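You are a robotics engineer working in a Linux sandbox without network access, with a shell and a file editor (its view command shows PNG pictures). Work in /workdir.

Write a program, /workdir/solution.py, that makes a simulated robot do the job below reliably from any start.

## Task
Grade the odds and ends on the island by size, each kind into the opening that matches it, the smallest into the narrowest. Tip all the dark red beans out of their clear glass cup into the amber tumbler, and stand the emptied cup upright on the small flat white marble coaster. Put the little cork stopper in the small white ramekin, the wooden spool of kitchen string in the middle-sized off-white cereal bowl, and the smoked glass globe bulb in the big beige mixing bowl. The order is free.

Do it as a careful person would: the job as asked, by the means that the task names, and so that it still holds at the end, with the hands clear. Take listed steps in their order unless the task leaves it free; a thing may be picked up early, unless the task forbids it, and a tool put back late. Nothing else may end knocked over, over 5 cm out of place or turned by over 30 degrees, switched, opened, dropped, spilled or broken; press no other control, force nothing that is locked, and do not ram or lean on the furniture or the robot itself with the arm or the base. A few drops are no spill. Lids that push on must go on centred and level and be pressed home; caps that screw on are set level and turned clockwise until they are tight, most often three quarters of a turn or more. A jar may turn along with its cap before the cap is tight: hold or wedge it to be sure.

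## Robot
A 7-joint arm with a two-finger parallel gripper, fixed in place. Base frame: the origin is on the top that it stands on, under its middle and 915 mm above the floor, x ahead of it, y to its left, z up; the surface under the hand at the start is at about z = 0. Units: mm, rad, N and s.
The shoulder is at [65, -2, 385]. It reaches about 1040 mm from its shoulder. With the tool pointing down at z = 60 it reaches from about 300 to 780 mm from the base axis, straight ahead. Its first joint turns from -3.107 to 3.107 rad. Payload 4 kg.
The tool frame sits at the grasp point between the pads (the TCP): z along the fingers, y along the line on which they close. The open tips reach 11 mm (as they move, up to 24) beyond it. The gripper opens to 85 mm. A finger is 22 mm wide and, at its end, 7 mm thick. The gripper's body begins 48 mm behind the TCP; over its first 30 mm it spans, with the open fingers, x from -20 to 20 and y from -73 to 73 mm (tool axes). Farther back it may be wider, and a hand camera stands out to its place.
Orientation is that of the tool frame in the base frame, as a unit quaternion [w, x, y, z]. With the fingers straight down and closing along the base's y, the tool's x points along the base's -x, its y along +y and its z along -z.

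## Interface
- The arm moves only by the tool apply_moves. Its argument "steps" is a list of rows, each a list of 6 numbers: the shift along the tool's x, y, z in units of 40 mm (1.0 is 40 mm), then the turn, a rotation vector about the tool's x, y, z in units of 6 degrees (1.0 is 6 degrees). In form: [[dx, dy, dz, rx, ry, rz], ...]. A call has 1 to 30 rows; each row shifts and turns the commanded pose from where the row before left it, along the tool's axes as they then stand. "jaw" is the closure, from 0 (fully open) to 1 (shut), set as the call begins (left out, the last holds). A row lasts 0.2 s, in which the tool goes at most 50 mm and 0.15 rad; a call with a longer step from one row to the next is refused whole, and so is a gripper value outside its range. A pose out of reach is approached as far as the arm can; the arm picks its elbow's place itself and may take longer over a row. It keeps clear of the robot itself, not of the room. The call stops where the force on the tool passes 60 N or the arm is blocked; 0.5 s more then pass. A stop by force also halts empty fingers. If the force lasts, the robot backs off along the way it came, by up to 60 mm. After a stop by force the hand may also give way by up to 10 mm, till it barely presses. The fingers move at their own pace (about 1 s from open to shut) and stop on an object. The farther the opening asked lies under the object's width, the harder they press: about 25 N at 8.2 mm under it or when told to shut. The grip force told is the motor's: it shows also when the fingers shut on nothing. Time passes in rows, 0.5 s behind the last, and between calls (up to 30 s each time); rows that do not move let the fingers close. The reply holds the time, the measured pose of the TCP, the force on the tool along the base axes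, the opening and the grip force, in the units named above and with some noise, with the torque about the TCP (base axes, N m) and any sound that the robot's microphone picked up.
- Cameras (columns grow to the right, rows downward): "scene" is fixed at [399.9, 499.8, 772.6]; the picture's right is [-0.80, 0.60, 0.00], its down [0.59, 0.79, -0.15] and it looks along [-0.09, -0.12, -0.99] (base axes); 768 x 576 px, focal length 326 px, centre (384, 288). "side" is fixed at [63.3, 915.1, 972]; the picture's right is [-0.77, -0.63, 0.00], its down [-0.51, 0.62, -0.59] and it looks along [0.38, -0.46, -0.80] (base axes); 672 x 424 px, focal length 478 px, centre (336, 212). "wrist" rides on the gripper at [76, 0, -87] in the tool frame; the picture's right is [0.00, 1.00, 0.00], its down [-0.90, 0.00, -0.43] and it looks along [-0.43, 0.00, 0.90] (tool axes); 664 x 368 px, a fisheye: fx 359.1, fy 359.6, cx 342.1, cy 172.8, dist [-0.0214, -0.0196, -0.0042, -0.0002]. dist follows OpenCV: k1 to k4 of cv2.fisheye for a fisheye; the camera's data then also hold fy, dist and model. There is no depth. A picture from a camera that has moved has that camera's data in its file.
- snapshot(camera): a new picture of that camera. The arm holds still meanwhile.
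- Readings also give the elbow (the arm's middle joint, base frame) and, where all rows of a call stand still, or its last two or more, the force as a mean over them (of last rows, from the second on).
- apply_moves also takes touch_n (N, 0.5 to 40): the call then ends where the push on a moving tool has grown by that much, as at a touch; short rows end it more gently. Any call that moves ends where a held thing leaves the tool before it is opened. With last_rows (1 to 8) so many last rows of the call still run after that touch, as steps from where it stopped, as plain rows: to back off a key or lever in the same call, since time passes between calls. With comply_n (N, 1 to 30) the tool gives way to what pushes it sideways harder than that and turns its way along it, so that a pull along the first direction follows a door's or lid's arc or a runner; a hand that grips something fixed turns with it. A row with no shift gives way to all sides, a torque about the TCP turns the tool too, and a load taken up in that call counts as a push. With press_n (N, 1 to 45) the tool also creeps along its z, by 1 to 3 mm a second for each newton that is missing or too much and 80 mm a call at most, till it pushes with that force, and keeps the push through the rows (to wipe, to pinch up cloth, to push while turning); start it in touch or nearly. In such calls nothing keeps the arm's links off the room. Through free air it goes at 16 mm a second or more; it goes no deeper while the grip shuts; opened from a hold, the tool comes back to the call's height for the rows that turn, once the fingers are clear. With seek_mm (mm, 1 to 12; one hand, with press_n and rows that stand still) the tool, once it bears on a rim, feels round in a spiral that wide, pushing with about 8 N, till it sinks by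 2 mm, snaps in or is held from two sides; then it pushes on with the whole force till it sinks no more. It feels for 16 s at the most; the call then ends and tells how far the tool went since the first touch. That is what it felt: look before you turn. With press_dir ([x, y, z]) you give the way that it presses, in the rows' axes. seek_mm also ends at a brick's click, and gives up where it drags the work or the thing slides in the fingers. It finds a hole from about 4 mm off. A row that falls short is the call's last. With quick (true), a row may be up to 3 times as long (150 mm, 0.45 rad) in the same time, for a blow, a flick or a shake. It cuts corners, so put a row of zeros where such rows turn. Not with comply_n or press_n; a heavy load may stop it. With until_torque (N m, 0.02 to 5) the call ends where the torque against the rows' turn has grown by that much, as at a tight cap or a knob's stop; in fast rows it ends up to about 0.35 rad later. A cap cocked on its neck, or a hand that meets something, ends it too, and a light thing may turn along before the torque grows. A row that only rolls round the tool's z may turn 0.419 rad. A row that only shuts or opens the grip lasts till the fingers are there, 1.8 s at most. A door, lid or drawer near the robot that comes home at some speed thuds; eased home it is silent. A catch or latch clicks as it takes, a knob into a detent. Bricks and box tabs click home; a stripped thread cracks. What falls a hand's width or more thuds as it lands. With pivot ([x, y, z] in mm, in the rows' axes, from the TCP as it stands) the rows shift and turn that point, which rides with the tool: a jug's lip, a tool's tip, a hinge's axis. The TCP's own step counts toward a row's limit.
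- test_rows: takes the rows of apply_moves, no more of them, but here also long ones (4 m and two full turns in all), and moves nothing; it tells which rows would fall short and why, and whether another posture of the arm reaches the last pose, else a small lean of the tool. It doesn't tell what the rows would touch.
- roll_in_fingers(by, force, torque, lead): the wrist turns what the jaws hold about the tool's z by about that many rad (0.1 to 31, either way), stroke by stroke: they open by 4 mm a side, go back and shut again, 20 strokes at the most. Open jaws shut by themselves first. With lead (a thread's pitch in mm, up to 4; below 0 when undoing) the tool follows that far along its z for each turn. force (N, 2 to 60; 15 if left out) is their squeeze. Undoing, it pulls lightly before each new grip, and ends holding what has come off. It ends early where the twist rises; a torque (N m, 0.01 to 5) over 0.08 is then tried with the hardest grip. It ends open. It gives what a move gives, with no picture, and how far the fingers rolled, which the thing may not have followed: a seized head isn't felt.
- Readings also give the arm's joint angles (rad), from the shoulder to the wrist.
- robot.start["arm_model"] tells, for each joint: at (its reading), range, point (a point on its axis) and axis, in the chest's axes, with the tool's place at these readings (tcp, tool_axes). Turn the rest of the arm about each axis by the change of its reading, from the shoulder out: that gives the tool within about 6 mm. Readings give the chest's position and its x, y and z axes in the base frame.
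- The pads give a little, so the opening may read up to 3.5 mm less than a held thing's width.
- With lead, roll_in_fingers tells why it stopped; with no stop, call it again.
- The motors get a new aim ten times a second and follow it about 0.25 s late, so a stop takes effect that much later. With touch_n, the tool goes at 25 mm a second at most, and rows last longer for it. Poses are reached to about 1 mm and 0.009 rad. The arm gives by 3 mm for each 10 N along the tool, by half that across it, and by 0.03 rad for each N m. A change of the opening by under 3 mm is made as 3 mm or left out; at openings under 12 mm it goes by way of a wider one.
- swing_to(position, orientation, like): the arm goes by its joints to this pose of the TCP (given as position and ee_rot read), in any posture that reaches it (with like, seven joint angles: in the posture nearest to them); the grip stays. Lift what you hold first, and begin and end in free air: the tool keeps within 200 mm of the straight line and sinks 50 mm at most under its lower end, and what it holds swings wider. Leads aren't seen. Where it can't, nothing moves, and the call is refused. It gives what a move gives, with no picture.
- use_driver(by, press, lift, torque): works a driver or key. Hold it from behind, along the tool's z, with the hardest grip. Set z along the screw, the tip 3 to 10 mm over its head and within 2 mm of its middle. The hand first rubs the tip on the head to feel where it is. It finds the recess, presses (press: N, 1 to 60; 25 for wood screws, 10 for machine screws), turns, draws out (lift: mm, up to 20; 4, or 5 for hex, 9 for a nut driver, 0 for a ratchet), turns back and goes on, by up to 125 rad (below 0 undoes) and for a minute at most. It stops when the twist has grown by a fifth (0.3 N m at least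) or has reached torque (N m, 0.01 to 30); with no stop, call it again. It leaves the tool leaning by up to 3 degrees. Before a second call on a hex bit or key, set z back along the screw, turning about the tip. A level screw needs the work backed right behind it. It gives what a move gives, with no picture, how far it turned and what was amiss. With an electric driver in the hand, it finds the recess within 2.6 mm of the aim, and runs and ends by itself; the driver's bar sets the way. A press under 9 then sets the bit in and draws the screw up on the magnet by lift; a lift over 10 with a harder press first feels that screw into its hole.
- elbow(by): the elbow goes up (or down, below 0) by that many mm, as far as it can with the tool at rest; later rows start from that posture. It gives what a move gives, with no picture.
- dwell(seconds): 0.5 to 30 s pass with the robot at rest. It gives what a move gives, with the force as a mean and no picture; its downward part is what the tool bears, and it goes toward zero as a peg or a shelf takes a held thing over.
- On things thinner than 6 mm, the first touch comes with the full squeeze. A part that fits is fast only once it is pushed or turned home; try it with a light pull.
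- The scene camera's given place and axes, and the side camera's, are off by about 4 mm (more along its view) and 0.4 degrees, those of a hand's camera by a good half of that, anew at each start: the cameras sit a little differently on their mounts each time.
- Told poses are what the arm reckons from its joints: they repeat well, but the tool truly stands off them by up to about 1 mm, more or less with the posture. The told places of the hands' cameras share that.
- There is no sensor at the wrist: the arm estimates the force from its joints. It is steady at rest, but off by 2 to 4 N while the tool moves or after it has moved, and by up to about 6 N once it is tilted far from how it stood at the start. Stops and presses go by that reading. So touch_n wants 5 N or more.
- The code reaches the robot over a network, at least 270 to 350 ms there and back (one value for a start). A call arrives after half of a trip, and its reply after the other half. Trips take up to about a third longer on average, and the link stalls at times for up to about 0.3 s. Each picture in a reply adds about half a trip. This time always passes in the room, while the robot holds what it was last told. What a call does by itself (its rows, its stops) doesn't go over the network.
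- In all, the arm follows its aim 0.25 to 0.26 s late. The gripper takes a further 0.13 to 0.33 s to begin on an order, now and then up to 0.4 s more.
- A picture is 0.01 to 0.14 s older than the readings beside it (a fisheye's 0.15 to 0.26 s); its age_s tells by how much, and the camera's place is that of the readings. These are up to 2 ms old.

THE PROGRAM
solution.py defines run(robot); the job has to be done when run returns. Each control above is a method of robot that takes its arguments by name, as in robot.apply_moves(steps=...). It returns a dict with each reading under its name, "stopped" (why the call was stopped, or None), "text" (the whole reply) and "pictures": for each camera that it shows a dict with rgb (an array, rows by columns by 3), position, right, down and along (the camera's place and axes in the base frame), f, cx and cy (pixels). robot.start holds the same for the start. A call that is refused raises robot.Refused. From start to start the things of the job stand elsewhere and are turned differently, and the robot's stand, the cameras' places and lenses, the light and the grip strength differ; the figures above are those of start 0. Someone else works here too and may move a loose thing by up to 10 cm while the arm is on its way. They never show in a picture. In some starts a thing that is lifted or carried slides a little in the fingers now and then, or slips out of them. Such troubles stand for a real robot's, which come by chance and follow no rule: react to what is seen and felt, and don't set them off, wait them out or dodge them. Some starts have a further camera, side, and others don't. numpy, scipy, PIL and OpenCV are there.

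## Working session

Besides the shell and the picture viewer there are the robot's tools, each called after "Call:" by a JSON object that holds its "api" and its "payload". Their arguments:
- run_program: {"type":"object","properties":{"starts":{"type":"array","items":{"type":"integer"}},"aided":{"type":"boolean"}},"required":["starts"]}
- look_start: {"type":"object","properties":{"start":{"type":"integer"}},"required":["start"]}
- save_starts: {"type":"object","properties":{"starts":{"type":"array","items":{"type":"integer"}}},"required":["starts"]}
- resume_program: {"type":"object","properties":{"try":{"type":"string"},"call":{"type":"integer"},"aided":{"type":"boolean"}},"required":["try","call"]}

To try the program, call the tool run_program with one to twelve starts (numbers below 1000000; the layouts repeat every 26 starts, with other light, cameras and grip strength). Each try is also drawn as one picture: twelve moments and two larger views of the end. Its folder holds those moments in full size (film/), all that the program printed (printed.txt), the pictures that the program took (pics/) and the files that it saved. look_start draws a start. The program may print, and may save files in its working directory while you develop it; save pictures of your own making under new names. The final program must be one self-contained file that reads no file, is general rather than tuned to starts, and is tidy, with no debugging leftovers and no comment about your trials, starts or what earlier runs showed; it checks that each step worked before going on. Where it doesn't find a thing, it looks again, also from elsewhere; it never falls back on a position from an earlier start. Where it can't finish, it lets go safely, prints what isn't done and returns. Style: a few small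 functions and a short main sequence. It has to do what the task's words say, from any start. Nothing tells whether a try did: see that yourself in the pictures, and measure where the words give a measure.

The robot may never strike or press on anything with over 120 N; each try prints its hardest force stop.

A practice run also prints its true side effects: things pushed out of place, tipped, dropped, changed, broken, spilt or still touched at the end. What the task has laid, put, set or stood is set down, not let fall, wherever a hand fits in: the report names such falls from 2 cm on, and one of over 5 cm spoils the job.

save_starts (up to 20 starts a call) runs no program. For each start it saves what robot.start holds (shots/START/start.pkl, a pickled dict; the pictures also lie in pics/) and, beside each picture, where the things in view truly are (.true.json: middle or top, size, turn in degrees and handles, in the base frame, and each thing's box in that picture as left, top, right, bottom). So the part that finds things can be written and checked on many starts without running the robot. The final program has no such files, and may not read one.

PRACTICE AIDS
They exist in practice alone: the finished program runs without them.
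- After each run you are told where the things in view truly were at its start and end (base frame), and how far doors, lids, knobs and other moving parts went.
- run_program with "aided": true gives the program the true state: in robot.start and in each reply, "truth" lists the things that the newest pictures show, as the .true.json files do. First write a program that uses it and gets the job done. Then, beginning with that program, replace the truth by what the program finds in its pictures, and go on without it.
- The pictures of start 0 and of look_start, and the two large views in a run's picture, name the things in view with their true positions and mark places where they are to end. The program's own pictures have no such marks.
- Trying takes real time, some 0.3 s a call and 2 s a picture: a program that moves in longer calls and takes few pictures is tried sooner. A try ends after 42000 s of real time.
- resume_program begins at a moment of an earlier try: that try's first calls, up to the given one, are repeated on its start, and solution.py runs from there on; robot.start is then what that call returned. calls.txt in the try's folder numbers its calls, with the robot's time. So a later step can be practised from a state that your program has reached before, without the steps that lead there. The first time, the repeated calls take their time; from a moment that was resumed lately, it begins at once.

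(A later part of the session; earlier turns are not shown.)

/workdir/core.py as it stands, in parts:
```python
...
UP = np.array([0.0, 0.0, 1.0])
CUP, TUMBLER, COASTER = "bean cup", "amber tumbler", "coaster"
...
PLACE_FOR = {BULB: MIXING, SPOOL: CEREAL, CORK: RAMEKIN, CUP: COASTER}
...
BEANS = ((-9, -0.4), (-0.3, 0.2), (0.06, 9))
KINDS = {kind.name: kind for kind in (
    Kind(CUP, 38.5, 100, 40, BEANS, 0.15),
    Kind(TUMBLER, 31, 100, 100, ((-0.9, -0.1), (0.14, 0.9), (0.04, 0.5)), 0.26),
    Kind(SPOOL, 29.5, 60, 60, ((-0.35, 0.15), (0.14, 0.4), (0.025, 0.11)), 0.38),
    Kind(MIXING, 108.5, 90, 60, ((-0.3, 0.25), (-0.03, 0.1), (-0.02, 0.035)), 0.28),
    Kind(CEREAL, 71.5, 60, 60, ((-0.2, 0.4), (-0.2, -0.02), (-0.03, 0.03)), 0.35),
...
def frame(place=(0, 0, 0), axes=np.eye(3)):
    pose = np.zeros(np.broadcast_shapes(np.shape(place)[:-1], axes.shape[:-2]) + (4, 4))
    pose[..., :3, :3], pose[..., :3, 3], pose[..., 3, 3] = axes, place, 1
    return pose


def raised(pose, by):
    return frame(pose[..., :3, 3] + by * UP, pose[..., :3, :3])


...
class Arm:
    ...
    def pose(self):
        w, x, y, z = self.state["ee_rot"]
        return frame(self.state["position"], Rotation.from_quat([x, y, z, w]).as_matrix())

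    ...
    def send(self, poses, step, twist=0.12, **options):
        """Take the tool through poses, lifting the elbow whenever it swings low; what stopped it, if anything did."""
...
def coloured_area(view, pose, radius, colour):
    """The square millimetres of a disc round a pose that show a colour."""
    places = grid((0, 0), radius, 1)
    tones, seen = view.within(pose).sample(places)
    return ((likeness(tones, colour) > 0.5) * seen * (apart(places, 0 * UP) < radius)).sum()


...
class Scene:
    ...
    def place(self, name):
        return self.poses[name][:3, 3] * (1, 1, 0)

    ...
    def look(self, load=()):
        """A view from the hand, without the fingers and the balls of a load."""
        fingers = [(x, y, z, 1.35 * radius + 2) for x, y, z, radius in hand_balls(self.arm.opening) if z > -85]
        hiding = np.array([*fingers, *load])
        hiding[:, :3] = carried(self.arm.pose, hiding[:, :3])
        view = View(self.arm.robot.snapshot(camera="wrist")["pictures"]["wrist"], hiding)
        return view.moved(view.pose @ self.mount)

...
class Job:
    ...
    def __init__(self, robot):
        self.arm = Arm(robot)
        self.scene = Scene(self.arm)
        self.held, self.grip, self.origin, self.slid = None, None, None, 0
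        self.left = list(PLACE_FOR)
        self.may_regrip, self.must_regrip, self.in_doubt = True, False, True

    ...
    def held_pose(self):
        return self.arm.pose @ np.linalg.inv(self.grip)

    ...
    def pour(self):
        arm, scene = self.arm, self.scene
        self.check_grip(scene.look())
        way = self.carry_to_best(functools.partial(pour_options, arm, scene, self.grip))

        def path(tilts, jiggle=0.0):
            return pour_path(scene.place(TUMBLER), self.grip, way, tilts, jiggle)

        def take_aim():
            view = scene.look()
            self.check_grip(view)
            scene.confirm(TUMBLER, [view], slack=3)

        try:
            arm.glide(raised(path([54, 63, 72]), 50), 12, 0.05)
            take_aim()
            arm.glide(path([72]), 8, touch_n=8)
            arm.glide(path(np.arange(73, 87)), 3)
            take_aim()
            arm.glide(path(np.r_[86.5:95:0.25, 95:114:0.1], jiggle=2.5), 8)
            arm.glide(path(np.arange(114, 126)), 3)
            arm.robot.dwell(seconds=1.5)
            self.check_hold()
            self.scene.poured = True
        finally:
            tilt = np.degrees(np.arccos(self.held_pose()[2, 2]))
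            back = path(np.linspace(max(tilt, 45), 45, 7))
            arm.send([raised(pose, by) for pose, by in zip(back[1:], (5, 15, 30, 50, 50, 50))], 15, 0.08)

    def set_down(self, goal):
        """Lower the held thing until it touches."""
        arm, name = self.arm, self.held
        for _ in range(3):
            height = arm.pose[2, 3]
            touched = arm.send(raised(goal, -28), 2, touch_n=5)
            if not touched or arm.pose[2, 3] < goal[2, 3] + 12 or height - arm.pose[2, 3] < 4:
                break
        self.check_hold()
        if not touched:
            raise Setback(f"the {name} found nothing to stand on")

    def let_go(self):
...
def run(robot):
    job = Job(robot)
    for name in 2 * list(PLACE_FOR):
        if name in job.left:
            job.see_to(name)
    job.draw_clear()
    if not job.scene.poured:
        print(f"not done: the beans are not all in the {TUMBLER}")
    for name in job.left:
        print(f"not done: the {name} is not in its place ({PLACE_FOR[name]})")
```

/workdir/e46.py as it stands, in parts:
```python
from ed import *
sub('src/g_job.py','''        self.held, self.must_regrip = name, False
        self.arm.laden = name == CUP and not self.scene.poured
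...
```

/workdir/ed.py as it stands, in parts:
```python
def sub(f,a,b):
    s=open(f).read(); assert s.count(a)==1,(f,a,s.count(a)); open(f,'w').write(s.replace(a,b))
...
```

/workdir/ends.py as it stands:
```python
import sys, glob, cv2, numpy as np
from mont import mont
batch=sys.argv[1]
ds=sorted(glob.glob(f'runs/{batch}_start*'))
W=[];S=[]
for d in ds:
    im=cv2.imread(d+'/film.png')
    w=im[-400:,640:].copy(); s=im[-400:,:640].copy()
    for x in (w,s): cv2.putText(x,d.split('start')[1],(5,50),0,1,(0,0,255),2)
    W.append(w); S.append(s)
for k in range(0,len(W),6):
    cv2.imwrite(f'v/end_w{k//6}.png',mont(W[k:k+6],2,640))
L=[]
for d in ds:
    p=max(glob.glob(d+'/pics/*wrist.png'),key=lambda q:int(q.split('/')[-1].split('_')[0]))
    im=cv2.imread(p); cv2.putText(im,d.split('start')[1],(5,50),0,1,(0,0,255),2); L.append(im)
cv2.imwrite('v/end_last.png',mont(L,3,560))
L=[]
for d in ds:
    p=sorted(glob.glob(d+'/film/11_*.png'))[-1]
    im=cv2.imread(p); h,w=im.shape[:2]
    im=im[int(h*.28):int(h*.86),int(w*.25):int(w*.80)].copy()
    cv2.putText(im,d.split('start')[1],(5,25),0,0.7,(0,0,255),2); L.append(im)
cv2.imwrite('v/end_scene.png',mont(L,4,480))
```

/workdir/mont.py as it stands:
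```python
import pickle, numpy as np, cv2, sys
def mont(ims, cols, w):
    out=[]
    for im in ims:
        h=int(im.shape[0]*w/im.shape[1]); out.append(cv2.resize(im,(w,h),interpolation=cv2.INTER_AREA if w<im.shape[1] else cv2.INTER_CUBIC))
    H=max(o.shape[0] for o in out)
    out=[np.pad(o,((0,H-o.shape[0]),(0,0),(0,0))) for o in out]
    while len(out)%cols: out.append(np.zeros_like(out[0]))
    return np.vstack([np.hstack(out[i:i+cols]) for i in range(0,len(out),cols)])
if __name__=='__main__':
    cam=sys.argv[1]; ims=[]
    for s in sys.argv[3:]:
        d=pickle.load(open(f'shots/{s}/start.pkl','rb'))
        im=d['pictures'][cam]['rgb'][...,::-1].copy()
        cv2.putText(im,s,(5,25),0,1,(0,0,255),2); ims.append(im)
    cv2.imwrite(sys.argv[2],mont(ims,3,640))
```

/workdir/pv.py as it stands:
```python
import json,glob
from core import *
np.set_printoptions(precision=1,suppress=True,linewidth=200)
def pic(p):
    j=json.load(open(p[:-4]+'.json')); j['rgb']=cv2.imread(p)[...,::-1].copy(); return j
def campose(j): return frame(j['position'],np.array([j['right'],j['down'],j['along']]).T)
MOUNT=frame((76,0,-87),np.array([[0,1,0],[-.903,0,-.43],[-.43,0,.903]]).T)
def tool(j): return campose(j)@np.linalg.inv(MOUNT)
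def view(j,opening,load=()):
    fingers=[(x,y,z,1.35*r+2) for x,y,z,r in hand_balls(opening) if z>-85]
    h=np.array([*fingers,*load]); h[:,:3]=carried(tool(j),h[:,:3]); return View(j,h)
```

```bash
cd /workdir && cp solution.py solution_v8.py && python - <<'E'
from ed import sub
f='src/g_job.py'
sub(f,'''            self.scene.poured = True
        finally:
            tilt = np.degrees(np.arccos(self.held_pose()[2, 2]))
            back = path(np.linspace(max(tilt, 45), 45, 7))
            arm.send([raised(pose, by) for pose, by in zip(back[1:], (5, 15, 30, 50, 50, 50))], 15, 0.08)
''','''            scene.poured = True
        finally:
            view = self.right_cup(path)
        mouth = frame(scene.place(TUMBLER) + KINDS[TUMBLER].height * UP)
        self.beans_arrived |= coloured_area(view, mouth, KINDS[TUMBLER].radius, BEANS) > 100

    def right_cup(self, path):
        """Tilt the cup back along its path while lifting it clear; the hand's view into the tumbler on the way."""
        tilt = np.degrees(np.arccos(self.held_pose()[2, 2]))
        back = path(np.linspace(max(tilt, 45), 45, 7))
        lifts = np.maximum((0, 5, 15, 30, 50, 50, 50), self.arm.pose[2, 3] - back[0, 2, 3])
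        back = raised(back, lifts[:, None])
        stopped = self.arm.send(back[1:5], 15, 0.08)
        view = self.scene.look()
        if not stopped:
            self.arm.send(back[5:], 15, 0.08)
        return view
''')
sub(f,'''        self.left = list(PLACE_FOR)
''','''        self.left, self.beans_arrived = list(PLACE_FOR), False
''')
sub(f,'''    if not job.scene.poured:
''','''    if not (job.scene.poured and job.beans_arrived):
''')
E
cat ed.py; python build.py; diff solution.py core.py; awk 'length>120' core.py; sed -n 1,60p mock.py
```

```text
def sub(f,a,b):
    s=open(f).read(); assert s.count(a)==1,(f,a,s.count(a)); open(f,'w').write(s.replace(a,b))
def between(f,a,b,new):
    s=open(f).read(); i=s.index(a); j=s.index(b,i) if b else len(s); open(f,'w').write(s[:i]+new+s[j:])
1033c1033
<         self.left = list(PLACE_FOR)
---
>         self.left, self.beans_arrived = list(PLACE_FOR), False
1138c1138
<             self.scene.poured = True
---
>             scene.poured = True
1140,1142c1140,1154
<             tilt = np.degrees(np.arccos(self.held_pose()[2, 2]))
<             back = path(np.linspace(max(tilt, 45), 45, 7))
<             arm.send([raised(pose, by) for pose, by in zip(back[1:], (5, 15, 30, 50, 50, 50))], 15, 0.08)
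---
>             view = self.right_cup(path)
>         mouth = frame(scene.place(TUMBLER) + KINDS[TUMBLER].height * UP)
>         self.beans_arrived |= coloured_area(view, mouth, KINDS[TUMBLER].radius, BEANS) > 100
> 
>     def right_cup(self, path):
>         """Tilt the cup back along its path while lifting it clear; the hand's view into the tumbler on the way."""
>         tilt = np.degrees(np.arccos(self.held_pose()[2, 2]))
>         back = path(np.linspace(max(tilt, 45), 45, 7))
>         lifts = np.maximum((0, 5, 15, 30, 50, 50, 50), self.arm.pose[2, 3] - back[0, 2, 3])
>         back = raised(back, lifts[:, None])
>         stopped = self.arm.send(back[1:5], 15, 0.08)
>         view = self.scene.look()
>         if not stopped:
>             self.arm.send(back[5:], 15, 0.08)
>         return view
1290c1302
<     if not job.scene.poured:
---
>     if not (job.scene.poured and job.beans_arrived):
from dv import *
import traceback
def truth(s):
    T={}
    for f in glob.glob(f'shots/{s}/pics/*.true.json'):
        for t in json.load(open(f))['things']: T[t['name']]=t
    return T
class Fake:
    class Refused(Exception): pass
    def __init__(s,k):
        s.start=pickle.load(open(f'shots/{k}/start.pkl','rb')); s.m=Arm(s); s.q=s.m.angles; s.op=85; s.job=None; s.floor=None
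        s.start={**s.start,**s.read()}; s.minz=1e9; s.maxj3=0; s.minslack=9; s.n=0; s.rows=0; s.sw=0; s.el=0; s.st=0
    def read(s,stopped=None):
        P,pl,_=s.m.chain(s.q); x,y,z,w=Rotation.from_matrix(P[:3,:3]).as_quat()
        return {'position':P[:3,3].tolist(),'ee_rot':[w,x,y,z],'joint angles':s.q.tolist(),'opening':s.op,'stopped':stopped,'elbow':pl[3]}
    def to(s,P):
        for _ in range(3):
            q=s.m.follow(s.q[None],P[None,None])[0][0,0]; s.q=np.clip(q,*s.m.limits.T)
            if np.allclose(q,s.q): break
        s.st=max(s.st,s.m.strain(s.q)*(s.op==74 and s.name==CUP and s.job.arm.laden))
        s.minz=min(s.minz,s.m.chain(s.q)[1][3,2]); s.maxj3=max(s.maxj3,abs(s.q[2])); s.minslack=min(s.minslack,(s.m.limits[:,1]-abs(s.q)).min())
    def apply_moves(s,steps,jaw=None,touch_n=None):
        P=s.m.chain(s.q)[0]; s.n+=1; s.rows+=len(steps)
        if jaw is not None: s.op=max(85*(1-jaw),{CUP:74,SPOOL:57,CORK:24,BULB:64}[s.name] if jaw==1 else 0)
        for r in np.array(steps):
            P=P@frame(40*r[:3],turn(r[3:],deg(6))); s.to(P)
        return s.read('touch' if touch_n==5 else None)
    def elbow(s,by):
        P,pl,_=s.m.chain(s.q); z0=pl[3,2]; s.el+=by<0
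        for _ in range(60):
            pose,pl,li=s.m.chain(s.q); J=np.concatenate([np.cross(li,pose[:3,3]-pl)/300,li],-1).T; n=np.linalg.svd(J)[2][-1]
            z=np.array([s.m.chain(s.q+k*.05*n)[1][3,2] for k in(-1,0,1)]); k=np.argmax(z*by)-1
            if k==0 or (abs(s.q+k*.05*n)>s.m.limits[:,1]).any() or abs(z[1]-z0)>abs(by): break
            s.q=s.q+k*.05*n; s.to(P)
        return s.read()
    def swing_to(s,position,orientation,like):
        w,x,y,z=orientation; s.q=np.array(like); s.sw+=1
        for _ in range(3): s.to(frame(position,Rotation.from_quat([x,y,z,w]).as_matrix()))
        return s.read()
    def dwell(s,seconds): return s.read()
def go(k,jit=0,seed=0):
    T=truth(k); W=from_truth(T.values(),{}); R=Fake(k); out=[]; rng=np.random.default_rng(seed)
    if len(W.keys()&KINDS.keys())<9: return print(k,'incomplete',KINDS.keys()-W.keys())
    rng=np.random.default_rng(seed*100+k)
    for n in rng.permutation(list(KINDS))[:jit]:
        for _ in range(30):
            p=W[n][:3,3]+rng.uniform(40,100)*heading(rng.uniform(0,6.28))
            if all(apart(p,W[o][:3,3])>KINDS[n].radius+(KINDS[o].radius if o in KINDS else 110)+15+50*(BULB in(n,o)) for o in W if o!=n): W[n][:3,3]=p; out.append('*'+n[:4]); break
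    cl=[]
    if 'block' in W:
        t=T['slotted wooden block']; W.pop('block')
        cl=[(*(np.array(t['centre'])+d*heading(deg(t['yaw'])))[:2],0,70,190) for d in(-50,0,50)]
    def survey(sc,names,needed): sc.tour(np.median([sc.arm.bearing(p[:3,3]) for p in W.values()]),0); sc.poses.update({n:W[n].copy() for n in names}); sc.clutter=cl
    Scene.survey=survey; Scene.look=lambda *a:0; Scene.confirm=lambda *a,**k:0; Scene.watch_glasses=lambda *a:0; Scene.fixed_views=lambda s:[]; Scene.settle=lambda *a:0
    core.find_things=lambda v,names,near,*a:{names[0].name:near}
    Job.follow_rim=Job.check_empty=lambda *a,**k:0
    def cp(j,n):
        if n==CUP: j.scene.poses[CUP]=frame(j.scene.place(COASTER)+8*UP)
    Job.check_placed=cp
    def st(j,n): R.name=n; R.job=j; out.append(n[:4]); SEE(j,n)
```

```bash
cd /workdir && cp core.py solution.py && sed -i 's/    core.find_things=lambda v,names/    core.coloured_area=lambda *a:999; core.find_things=lambda v,names/' mock.py && timeout 500 python mock.py "[2,14]" 2>&1 | tail -8
```

```text
2 bulb p22@65 17 17 | spoo p14@90 5 5 | cork p10@90 9 9 | bean p20@30 14 14 | 10 lowtravel-7 20 | z272 j3 1.46 slack 0.00 sw1 el0 st0.0 rows814 6s
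14 bulb p21@71 16 16 | spoo p20@90 5 5 | cork p14@80 8 8 | bean p18@25 -17 -17 | 21 21 | z407 j3 0.94 slack 0.06 sw1 el0 st0.0 rows819 5s
```

Call:
{"api": "run_program", "payload": {"starts": [130002,156004,182006,208008,234010,572012,598015,624016,936018,962019,988021,104023]}}

```text
start 130002: the program ran to its end; ended at 406 s after 197 calls; force stops 0; side effects: none; picture: runs/054_start130002/film.png
truly, at the start (base frame, mm): bean cup middle [648.0, 478.0, 50.0], turned -51.0 degrees; amber tumbler middle [823.0, 192.0, 50.0], turned 96.0 degrees; marble coaster middle [724.0, 102.0, 4.0], turned -47.0 degrees; cork stopper middle [399.0, 378.0, 17.0], turned 10.0 degrees; ramekin middle [589.0, 199.0, 20.0], turned -74.0 degrees; kitchen string spool middle [508.0, 294.0, 30.0], turned -103.0 degrees; cereal bowl middle [501.0, 27.0, 30.0], turned 13.0 degrees; smoked globe bulb middle [360.0, 567.0, 44.0], turned -42.0 degrees; mixing bowl middle [343.0, 220.0, 45.0], turned -52.0 degrees
truly, at the end (base frame, mm): bean cup middle [726.0, 101.0, 58.0], turned -51.0 degrees; amber tumbler middle [823.0, 192.0, 50.0], turned 96.0 degrees; marble coaster middle [724.0, 102.0, 4.0], turned -47.0 degrees; cork stopper middle [589.0, 198.0, 24.0], turned -17.0 degrees; ramekin middle [589.0, 199.0, 20.0], turned -74.0 degrees; kitchen string spool middle [500.0, 26.0, 37.0], turned -144.0 degrees; cereal bowl middle [501.0, 27.0, 30.0], turned 13.0 degrees; smoked globe bulb middle [357.0, 215.0, 51.0], turned 39.0 degrees; mixing bowl middle [343.0, 220.0, 45.0], turned -52.0 degrees
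spool: the spool is not where it was

start 156004: the program ran to its end; ended at 441 s after 205 calls; force stops 0; side effects: none; picture: runs/054_start156004/film.png
truly, at the start (base frame, mm): bean cup middle [631.0, 656.0, 50.0], turned 72.0 degrees; amber tumbler middle [555.0, 390.0, 50.0], turned 144.0 degrees; marble coaster middle [821.0, 391.0, 4.0], turned 17.0 degrees; cork stopper middle [584.0, 321.0, 17.0], turned -177.0 degrees; ramekin middle [768.0, 210.0, 20.0], turned 82.0 degrees; kitchen string spool middle [532.0, 482.0, 30.0], turned -133.0 degrees; cereal bowl middle [505.0, -4.0, 30.0], turned 16.0 degrees; smoked globe bulb middle [366.0, 632.0, 44.0], turned -38.0 degrees; mixing bowl middle [321.0, 216.0, 45.0], turned -137.0 degrees; slotted wooden block middle [146.0, 356.0, 85.0], turned -48.0 degrees
truly, at the end (base frame, mm): bean cup middle [819.0, 392.0, 58.0], turned 58.0 degrees; amber tumbler middle [555.0, 390.0, 50.0], turned 144.0 degrees; marble coaster middle [821.0, 391.0, 4.0], turned 17.0 degrees; cork stopper middle [769.0, 211.0, 24.0], turned 116.0 degrees; ramekin middle [768.0, 210.0, 20.0], turned 82.0 degrees; kitchen string spool middle [505.0, -5.0, 37.0], turned 157.0 degrees; cereal bowl middle [505.0, -4.0, 30.0], turned 16.0 degrees; smoked globe bulb middle [316.0, 208.0, 51.0], turned -61.0 degrees; mixing bowl middle [321.0, 216.0, 45.0], turned -137.0 degrees
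truly, parts that move: baking cabinet right drawer slides from 0 (shut) to 460 (open) mm: 0 at the start, 0 to 0 on the way, 0 at the end
spool: a move was cut short (stopped in row 5: the held thing left the tool; the commanded pose is now the measured one)

start 182006: the program ran to its end; ended at 358 s after 163 calls; force stops 0; side effects: none; picture: runs/054_start182006/film.png
truly, at the start (base frame, mm): bean cup middle [928.0, -113.0, 50.0], turned -176.0 degrees; amber tumbler middle [459.0, -487.0, 50.0], turned 73.0 degrees; marble coaster middle [717.0, -422.0, 4.0], turned -159.0 degrees; cork stopper middle [654.0, -287.0, 17.0], turned -103.0 degrees; ramekin middle [535.0, -362.0, 20.0], turned -160.0 degrees; kitchen string spool middle [759.0, 29.0, 30.0], turned -113.0 degrees; cereal bowl middle [284.0, -469.0, 30.0], turned 119.0 degrees; smoked globe bulb middle [589.0, 122.0, 44.0], turned -77.0 degrees; mixing bowl middle [288.0, -185.0, 45.0], turned 178.0 degrees; slotted wooden block middle [245.0, 46.0, 85.0], turned -87.0 degrees
truly, at the end (base frame, mm): bean cup middle [716.0, -421.0, 58.0], turned 138.0 degrees; amber tumbler middle [459.0, -487.0, 50.0], turned 73.0 degrees; marble coaster middle [717.0, -422.0, 4.0], turned -159.0 degrees; cork stopper middle [536.0, -363.0, 24.0], turned -115.0 degrees; ramekin middle [535.0, -362.0, 20.0], turned -160.0 degrees; kitchen string spool middle [284.0, -471.0, 37.0], turned -178.0 degrees; cereal bowl middle [284.0, -469.0, 30.0], turned 119.0 degrees; smoked globe bulb middle [279.0, -176.0, 51.0], turned -170.0 degrees; mixing bowl middle [288.0, -185.0, 45.0], turned 178.0 degrees
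truly, parts that move: baking cabinet right drawer slides from 0 (shut) to 460 (open) mm: 0 at the start, 0 to 0 on the way, 0 at the end

start 208008: the program ran to its end; ended at 433 s after 205 calls; force stops 0; side effects: none; picture: runs/054_start208008/film.png
truly, at the start (base frame, mm): bean cup middle [831.0, 56.0, 50.0], turned -125.0 degrees; amber tumbler middle [534.0, -172.0, 50.0], turned 145.0 degrees; marble coaster middle [863.0, -296.0, 4.0], turned 111.0 degrees; cork stopper middle [740.0, -303.0, 17.0], turned 129.0 degrees; ramekin middle [607.0, -441.0, 20.0], turned 4.0 degrees; kitchen string spool middle [524.0, 7.0, 30.0], turned -85.0 degrees; cereal bowl middle [440.0, -414.0, 30.0], turned -60.0 degrees; smoked globe bulb middle [580.0, 152.0, 44.0], turned -79.0 degrees; mixing bowl middle [309.0, -181.0, 45.0], turned -169.0 degrees; slotted wooden block middle [233.0, 89.0, 85.0], turned -89.0 degrees
truly, at the end (base frame, mm): bean cup middle [861.0, -296.0, 58.0], turned -149.0 degrees; amber tumbler middle [534.0, -172.0, 50.0], turned 145.0 degrees; marble coaster middle [863.0, -296.0, 4.0], turned 111.0 degrees; cork stopper middle [607.0, -440.0, 18.0], turned 50.0 degrees; ramekin middle [607.0, -441.0, 20.0], turned 4.0 degrees; kitchen string spool middle [439.0, -414.0, 37.0], turned -133.0 degrees; cereal bowl middle [440.0, -414.0, 30.0], turned -60.0 degrees; smoked globe bulb middle [300.0, -172.0, 51.0], turned -154.0 degrees; mixing bowl middle [309.0, -181.0, 45.0], turned -169.0 degrees
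cork: a move was cut short (stopped in row 7: the held thing left the tool; the commanded pose is now the measured one)

start 234010: the program ran to its end; ended at 335 s after 160 calls; force stops 0; side effects: none; picture: runs/054_start234010/film.png
truly, at the start (base frame, mm): bean cup middle [586.0, 463.0, 50.0], turned -7.0 degrees; amber tumbler middle [775.0, 96.0, 50.0], turned 109.0 degrees; marble coaster middle [799.0, 369.0, 4.0], turned 32.0 degrees; cork stopper middle [580.0, 162.0, 17.0], turned -135.0 degrees; ramekin middle [627.0, 31.0, 20.0], turned -22.0 degrees; kitchen string spool middle [611.0, 296.0, 30.0], turned 4.0 degrees; cereal bowl middle [533.0, -97.0, 30.0], turned -56.0 degrees; smoked globe bulb middle [394.0, 540.0, 44.0], turned -39.0 degrees; mixing bowl middle [396.0, 192.0, 45.0], turned -49.0 degrees
truly, at the end (base frame, mm): bean cup middle [801.0, 368.0, 58.0], turned -22.0 degrees; amber tumbler middle [775.0, 96.0, 50.0], turned 109.0 degrees; marble coaster middle [799.0, 369.0, 4.0], turned 32.0 degrees; cork stopper middle [626.0, 31.0, 24.0], turned -159.0 degrees; ramekin middle [627.0, 31.0, 20.0], turned -22.0 degrees; kitchen string spool middle [534.0, -98.0, 37.0], turned -34.0 degrees; cereal bowl middle [533.0, -97.0, 30.0], turned -56.0 degrees; smoked globe bulb middle [411.0, 185.0, 51.0], turned 31.0 degrees; mixing bowl middle [396.0, 192.0, 45.0], turned -49.0 degrees
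truly, parts that move: baking cabinet right drawer slides from 0 (shut) to 460 (open) mm: 0 at the start, 0 to 0 on the way, 0 at the end

start 572012: the program ran to its end; ended at 407 s after 223 calls; force stops 0; side effects: none; picture: runs/054_start572012/film.png
truly, at the start (base frame, mm): bean cup middle [493.0, 457.0, 50.0], turned 4.0 degrees; amber tumbler middle [846.0, 512.0, 50.0], turned -20.0 degrees; marble coaster middle [709.0, 618.0, 4.0], turned -31.0 degrees; cork stopper middle [617.0, 438.0, 17.0], turned -44.0 degrees; ramekin middle [555.0, 294.0, 20.0], turned 50.0 degrees; kitchen string spool middle [355.0, 503.0, 30.0], turned -155.0 degrees; cereal bowl middle [426.0, 63.0, 30.0], turned 120.0 degrees; smoked globe bulb middle [273.0, 662.0, 44.0], turned -31.0 degrees; mixing bowl middle [319.0, 318.0, 45.0], turned -41.0 degrees
truly, at the end (base frame, mm): bean cup middle [711.0, 620.0, 58.0], turned 42.0 degrees; amber tumbler middle [846.0, 512.0, 50.0], turned -20.0 degrees; marble coaster middle [709.0, 618.0, 4.0], turned -31.0 degrees; cork stopper middle [554.0, 294.0, 24.0], turned -132.0 degrees; ramekin middle [555.0, 294.0, 20.0], turned 50.0 degrees; kitchen string spool middle [424.0, 64.0, 37.0], turned 167.0 degrees; cereal bowl middle [426.0, 63.0, 30.0], turned 120.0 degrees; smoked globe bulb middle [325.0, 326.0, 51.0], turned 100.0 degrees; mixing bowl middle [319.0, 318.0, 45.0], turned -41.0 degrees
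truly, parts that move: baking cabinet right drawer slides from 0 (shut) to 460 (open) mm: 0 at the start, 0 to 0 on the way, 0 at the end

start 598015: the program ran to its end; ended at 324 s after 160 calls; force stops 0; side effects: none; picture: runs/054_start598015/film.png
truly, at the start (base frame, mm): bean cup middle [704.0, 455.0, 50.0], turned -148.0 degrees; amber tumbler middle [624.0, 324.0, 50.0], turned 53.0 degrees; marble coaster middle [748.0, 257.0, 4.0], turned -162.0 degrees; cork stopper middle [579.0, 422.0, 17.0], turned 59.0 degrees; ramekin middle [489.0, 173.0, 20.0], turned 43.0 degrees; kitchen string spool middle [366.0, 474.0, 30.0], turned 111.0 degrees; cereal bowl middle [462.0, -8.0, 30.0], turned -112.0 degrees; smoked globe bulb middle [276.0, 619.0, 44.0], turned -31.0 degrees; mixing bowl middle [323.0, 275.0, 45.0], turned -41.0 degrees; slotted wooden block middle [90.0, 319.0, 85.0], turned -41.0 degrees
truly, at the end (base frame, mm): bean cup middle [748.0, 257.0, 58.0], turned -73.0 degrees; amber tumbler middle [624.0, 324.0, 50.0], turned 53.0 degrees; marble coaster middle [748.0, 257.0, 4.0], turned -162.0 degrees; cork stopper middle [489.0, 173.0, 24.0], turned 102.0 degrees; ramekin middle [489.0, 173.0, 20.0], turned 43.0 degrees; kitchen string spool middle [461.0, -9.0, 37.0], turned 53.0 degrees; cereal bowl middle [462.0, -8.0, 30.0], turned -112.0 degrees; smoked globe bulb middle [338.0, 272.0, 51.0], turned 49.0 degrees; mixing bowl middle [323.0, 275.0, 45.0], turned -41.0 degrees
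truly, parts that move: baking cabinet right drawer slides from 0 (shut) to 460 (open) mm: 0 at the start, 0 to 0 on the way, 0 at the end

start 624016: the program ran to its end; ended at 334 s after 162 calls; force stops 0; side effects: none; picture: runs/054_start624016/film.png
truly, at the start (base frame, mm): bean cup middle [622.0, 412.0, 50.0], turned 127.0 degrees; amber tumbler middle [723.0, 230.0, 50.0], turned 113.0 degrees; marble coaster middle [722.0, 484.0, 4.0], turned -33.0 degrees; cork stopper middle [479.0, 397.0, 17.0], turned 103.0 degrees; ramekin middle [519.0, 214.0, 20.0], turned -138.0 degrees; kitchen string spool middle [339.0, 467.0, 30.0], turned 56.0 degrees; cereal bowl middle [391.0, -2.0, 30.0], turned -48.0 degrees; smoked globe bulb middle [296.0, 610.0, 44.0], turned -38.0 degrees; mixing bowl middle [300.0, 262.0, 45.0], turned -48.0 degrees
truly, at the end (base frame, mm): bean cup middle [719.0, 482.0, 58.0], turned 155.0 degrees; amber tumbler middle [723.0, 230.0, 50.0], turned 113.0 degrees; marble coaster middle [722.0, 484.0, 4.0], turned -33.0 degrees; cork stopper middle [519.0, 214.0, 24.0], turned 85.0 degrees; ramekin middle [519.0, 214.0, 20.0], turned -138.0 degrees; kitchen string spool middle [389.0, -2.0, 37.0], turned -3.0 degrees; cereal bowl middle [391.0, -2.0, 30.0], turned -48.0 degrees; smoked globe bulb middle [315.0, 261.0, 51.0], turned 47.0 degrees; mixing bowl middle [300.0, 262.0, 45.0], turned -48.0 degrees
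truly, parts that move: baking cabinet right drawer slides from 0 (shut) to 460 (open) mm: 0 at the start, 0 to 0 on the way, 0 at the end

start 936018: the program ran to its end; ended at 330 s after 162 calls; force stops 0; side effects: none; picture: runs/054_start936018/film.png
truly, at the start (base frame, mm): bean cup middle [674.0, 637.0, 50.0], turned -98.0 degrees; amber tumbler middle [865.0, 359.0, 50.0], turned 37.0 degrees; marble coaster middle [781.0, 536.0, 4.0], turned 53.0 degrees; cork stopper middle [646.0, 420.0, 17.0], turned -59.0 degrees; ramekin middle [567.0, 465.0, 20.0], turned 132.0 degrees; kitchen string spool middle [464.0, 729.0, 30.0], turned -40.0 degrees; cereal bowl middle [510.0, 64.0, 30.0], turned -14.0 degrees; smoked globe bulb middle [334.0, 668.0, 44.0], turned -36.0 degrees; mixing bowl middle [377.0, 292.0, 45.0], turned 44.0 degrees
truly, at the end (base frame, mm): bean cup middle [782.0, 535.0, 58.0], turned -82.0 degrees; amber tumbler middle [865.0, 359.0, 50.0], turned 37.0 degrees; marble coaster middle [781.0, 536.0, 4.0], turned 53.0 degrees; cork stopper middle [565.0, 465.0, 24.0], turned 17.0 degrees; ramekin middle [567.0, 465.0, 20.0], turned 132.0 degrees; kitchen string spool middle [507.0, 60.0, 37.0], turned -54.0 degrees; cereal bowl middle [510.0, 64.0, 30.0], turned -14.0 degrees; smoked globe bulb middle [387.0, 293.0, 51.0], turned 46.0 degrees; mixing bowl middle [377.0, 292.0, 45.0], turned 44.0 degrees
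truly, parts that move: baking cabinet right drawer slides from 0 (shut) to 460 (open) mm: 0 at the start, 0 to 0 on the way, 0 at the end

start 962019: the program ran to its end; ended at 564 s after 287 calls; force stops 0; side effects: none; picture: runs/054_start962019/film.png
truly, at the start (base frame, mm): bean cup middle [571.0, 291.0, 50.0], turned -126.0 degrees; amber tumbler middle [792.0, 171.0, 50.0], turned -138.0 degrees; marble coaster middle [878.0, 465.0, 4.0], turned -78.0 degrees; cork stopper middle [770.0, 236.0, 17.0], turned 144.0 degrees; ramekin middle [642.0, 129.0, 20.0], turned 160.0 degrees; kitchen string spool middle [466.0, 480.0, 30.0], turned -9.0 degrees; cereal bowl middle [464.0, 38.0, 30.0], turned -38.0 degrees; smoked globe bulb middle [358.0, 590.0, 44.0], turned -41.0 degrees; mixing bowl middle [349.0, 243.0, 45.0], turned -50.0 degrees
truly, at the end (base frame, mm): bean cup middle [878.0, 466.0, 58.0], turned 180.0 degrees; amber tumbler middle [792.0, 171.0, 50.0], turned -138.0 degrees; marble coaster middle [878.0, 465.0, 4.0], turned -78.0 degrees; cork stopper middle [641.0, 130.0, 24.0], turned -159.0 degrees; ramekin middle [642.0, 129.0, 20.0], turned 160.0 degrees; kitchen string spool middle [463.0, 37.0, 37.0], turned -55.0 degrees; cereal bowl middle [464.0, 38.0, 30.0], turned -38.0 degrees; smoked globe bulb middle [366.0, 246.0, 51.0], turned 44.0 degrees; mixing bowl middle [349.0, 243.0, 45.0], turned -50.0 degrees
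truly, parts that move: baking cabinet right drawer slides from 0 (shut) to 460 (open) mm: 0 at the start, 0 to 0 on the way, 0 at the end
spool: a move was cut short (stopped in row 5: the held thing left the tool; the commanded pose is now the measured one)
spool: the spool is not where it was
spool: a move was cut short (stopped in row 9: the held thing left the tool; the commanded pose is now the measured one)

start 988021: the program ran to its end; ended at 552 s after 259 calls; force stops 0; side effects: none; picture: runs/054_start988021/film.png
truly, at the start (base frame, mm): bean cup middle [637.0, 785.0, 50.0], turned 43.0 degrees; amber tumbler middle [599.0, 353.0, 50.0], turned -35.0 degrees; marble coaster middle [567.0, 661.0, 4.0], turned 79.0 degrees; cork stopper middle [677.0, 393.0, 17.0], turned 129.0 degrees; ramekin middle [558.0, 240.0, 20.0], turned -39.0 degrees; kitchen string spool middle [474.0, 455.0, 30.0], turned -24.0 degrees; cereal bowl middle [437.0, 124.0, 30.0], turned -121.0 degrees; smoked globe bulb middle [230.0, 684.0, 44.0], turned -31.0 degrees; mixing bowl middle [310.0, 312.0, 45.0], turned 42.0 degrees
truly, at the end (base frame, mm): bean cup middle [566.0, 662.0, 58.0], turned 43.0 degrees; amber tumbler middle [599.0, 353.0, 50.0], turned -35.0 degrees; marble coaster middle [567.0, 661.0, 4.0], turned 79.0 degrees; cork stopper middle [559.0, 240.0, 24.0], turned 90.0 degrees; ramekin middle [558.0, 240.0, 20.0], turned -39.0 degrees; kitchen string spool middle [436.0, 125.0, 37.0], turned -49.0 degrees; cereal bowl middle [437.0, 124.0, 30.0], turned -121.0 degrees; smoked globe bulb middle [323.0, 306.0, 51.0], turned 50.0 degrees; mixing bowl middle [310.0, 312.0, 45.0], turned 42.0 degrees
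truly, parts that move: baking cabinet right drawer slides from 0 (shut) to 460 (open) mm: 0 at the start, 0 to 0 on the way, 0 at the end
bulb: a move was cut short (stopped in row 5: the held thing left the tool; the commanded pose is now the measured one)
spool: a move was cut short (stopped in row 4: the held thing left the tool; the commanded pose is now the measured one)

start 104023: the program ran to its end; ended at 333 s after 161 calls; force stops 0; side effects: none; picture: runs/054_start104023/film.png
truly, at the start (base frame, mm): bean cup middle [501.0, 388.0, 50.0], turned 110.0 degrees; amber tumbler middle [823.0, 320.0, 50.0], turned 58.0 degrees; marble coaster middle [662.0, 464.0, 4.0], turned -44.0 degrees; cork stopper middle [501.0, 245.0, 17.0], turned -40.0 degrees; ramekin middle [623.0, 198.0, 20.0], turned 12.0 degrees; kitchen string spool middle [492.0, 650.0, 30.0], turned -18.0 degrees; cereal bowl middle [451.0, 135.0, 30.0], turned -39.0 degrees; smoked globe bulb middle [321.0, 651.0, 44.0], turned -37.0 degrees; mixing bowl middle [334.0, 304.0, 45.0], turned -47.0 degrees; slotted wooden block middle [106.0, 371.0, 85.0], turned -47.0 degrees
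truly, at the end (base frame, mm): bean cup middle [661.0, 465.0, 58.0], turned 67.0 degrees; amber tumbler middle [823.0, 320.0, 50.0], turned 58.0 degrees; marble coaster middle [662.0, 464.0, 4.0], turned -44.0 degrees; cork stopper middle [622.0, 199.0, 24.0], turned -49.0 degrees; ramekin middle [623.0, 198.0, 20.0], turned 12.0 degrees; kitchen string spool middle [452.0, 135.0, 37.0], turned -55.0 degrees; cereal bowl middle [451.0, 135.0, 30.0], turned -39.0 degrees; smoked globe bulb middle [343.0, 299.0, 51.0], turned 5.0 degrees; mixing bowl middle [334.0, 304.0, 45.0], turned -47.0 degrees
```

```bash
cd /workdir && python ends.py 054 && python stray.py 054; cat > mouth.py <<'E'
import sys
from pv import *
from mont import mont
T={130002:(823,192),156004:(555,390),182006:(459,-487),208008:(534,-172),234010:(775,96),572012:(846,512),598015:(624,324),624016:(723,230),936018:(865,359),962019:(792,171),988021:(599,353),104023:(823,320)}
ims=[]
for s,t in T.items():
    fs=sorted(glob.glob(f'runs/054_start{s}/pics/*_wrist.png'))
    out=[]
    for f in fs[-6:-3]:
        j=pic(f); v=view(j,74)
        out.append(round(coloured_area(v,frame((*t,100)),31,BEANS)))
    print(s,out)
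    im=cv2.imread(f); cv2.putText(im,str(s),(280,25),0,.9,(0,0,255),2); ims.append(im)
cv2.imwrite('v/b.png',mont(ims,3,520))
E
python mouth.py
```

```text
runs/054_start104023 [(np.int64(482), np.int64(161))]
runs/054_start182006 [(np.int64(364), np.int64(228))]
runs/054_start234010 [(np.int64(422), np.int64(140)), (np.int64(273), np.int64(195))]
runs/054_start572012 [(np.int64(312), np.int64(194))]
runs/054_start598015 [(np.int64(425), np.int64(90))]
runs/054_start962019 [(np.int64(252), np.int64(189))]
130002 [12, 15, 1268]
156004 [9, 13, 1270]
182006 [5, 81, 1068]
208008 [0, 8, 732]
234010 [3, 114, 1188]
572012 [5, 88, 735]
598015 [1, 2, 1087]
624016 [0, 4, 1322]
936018 [4, 73, 1521]
962019 [1, 12, 1500]
988021 [0, 0, 1265]
104023 [16, 16, 1469]
```

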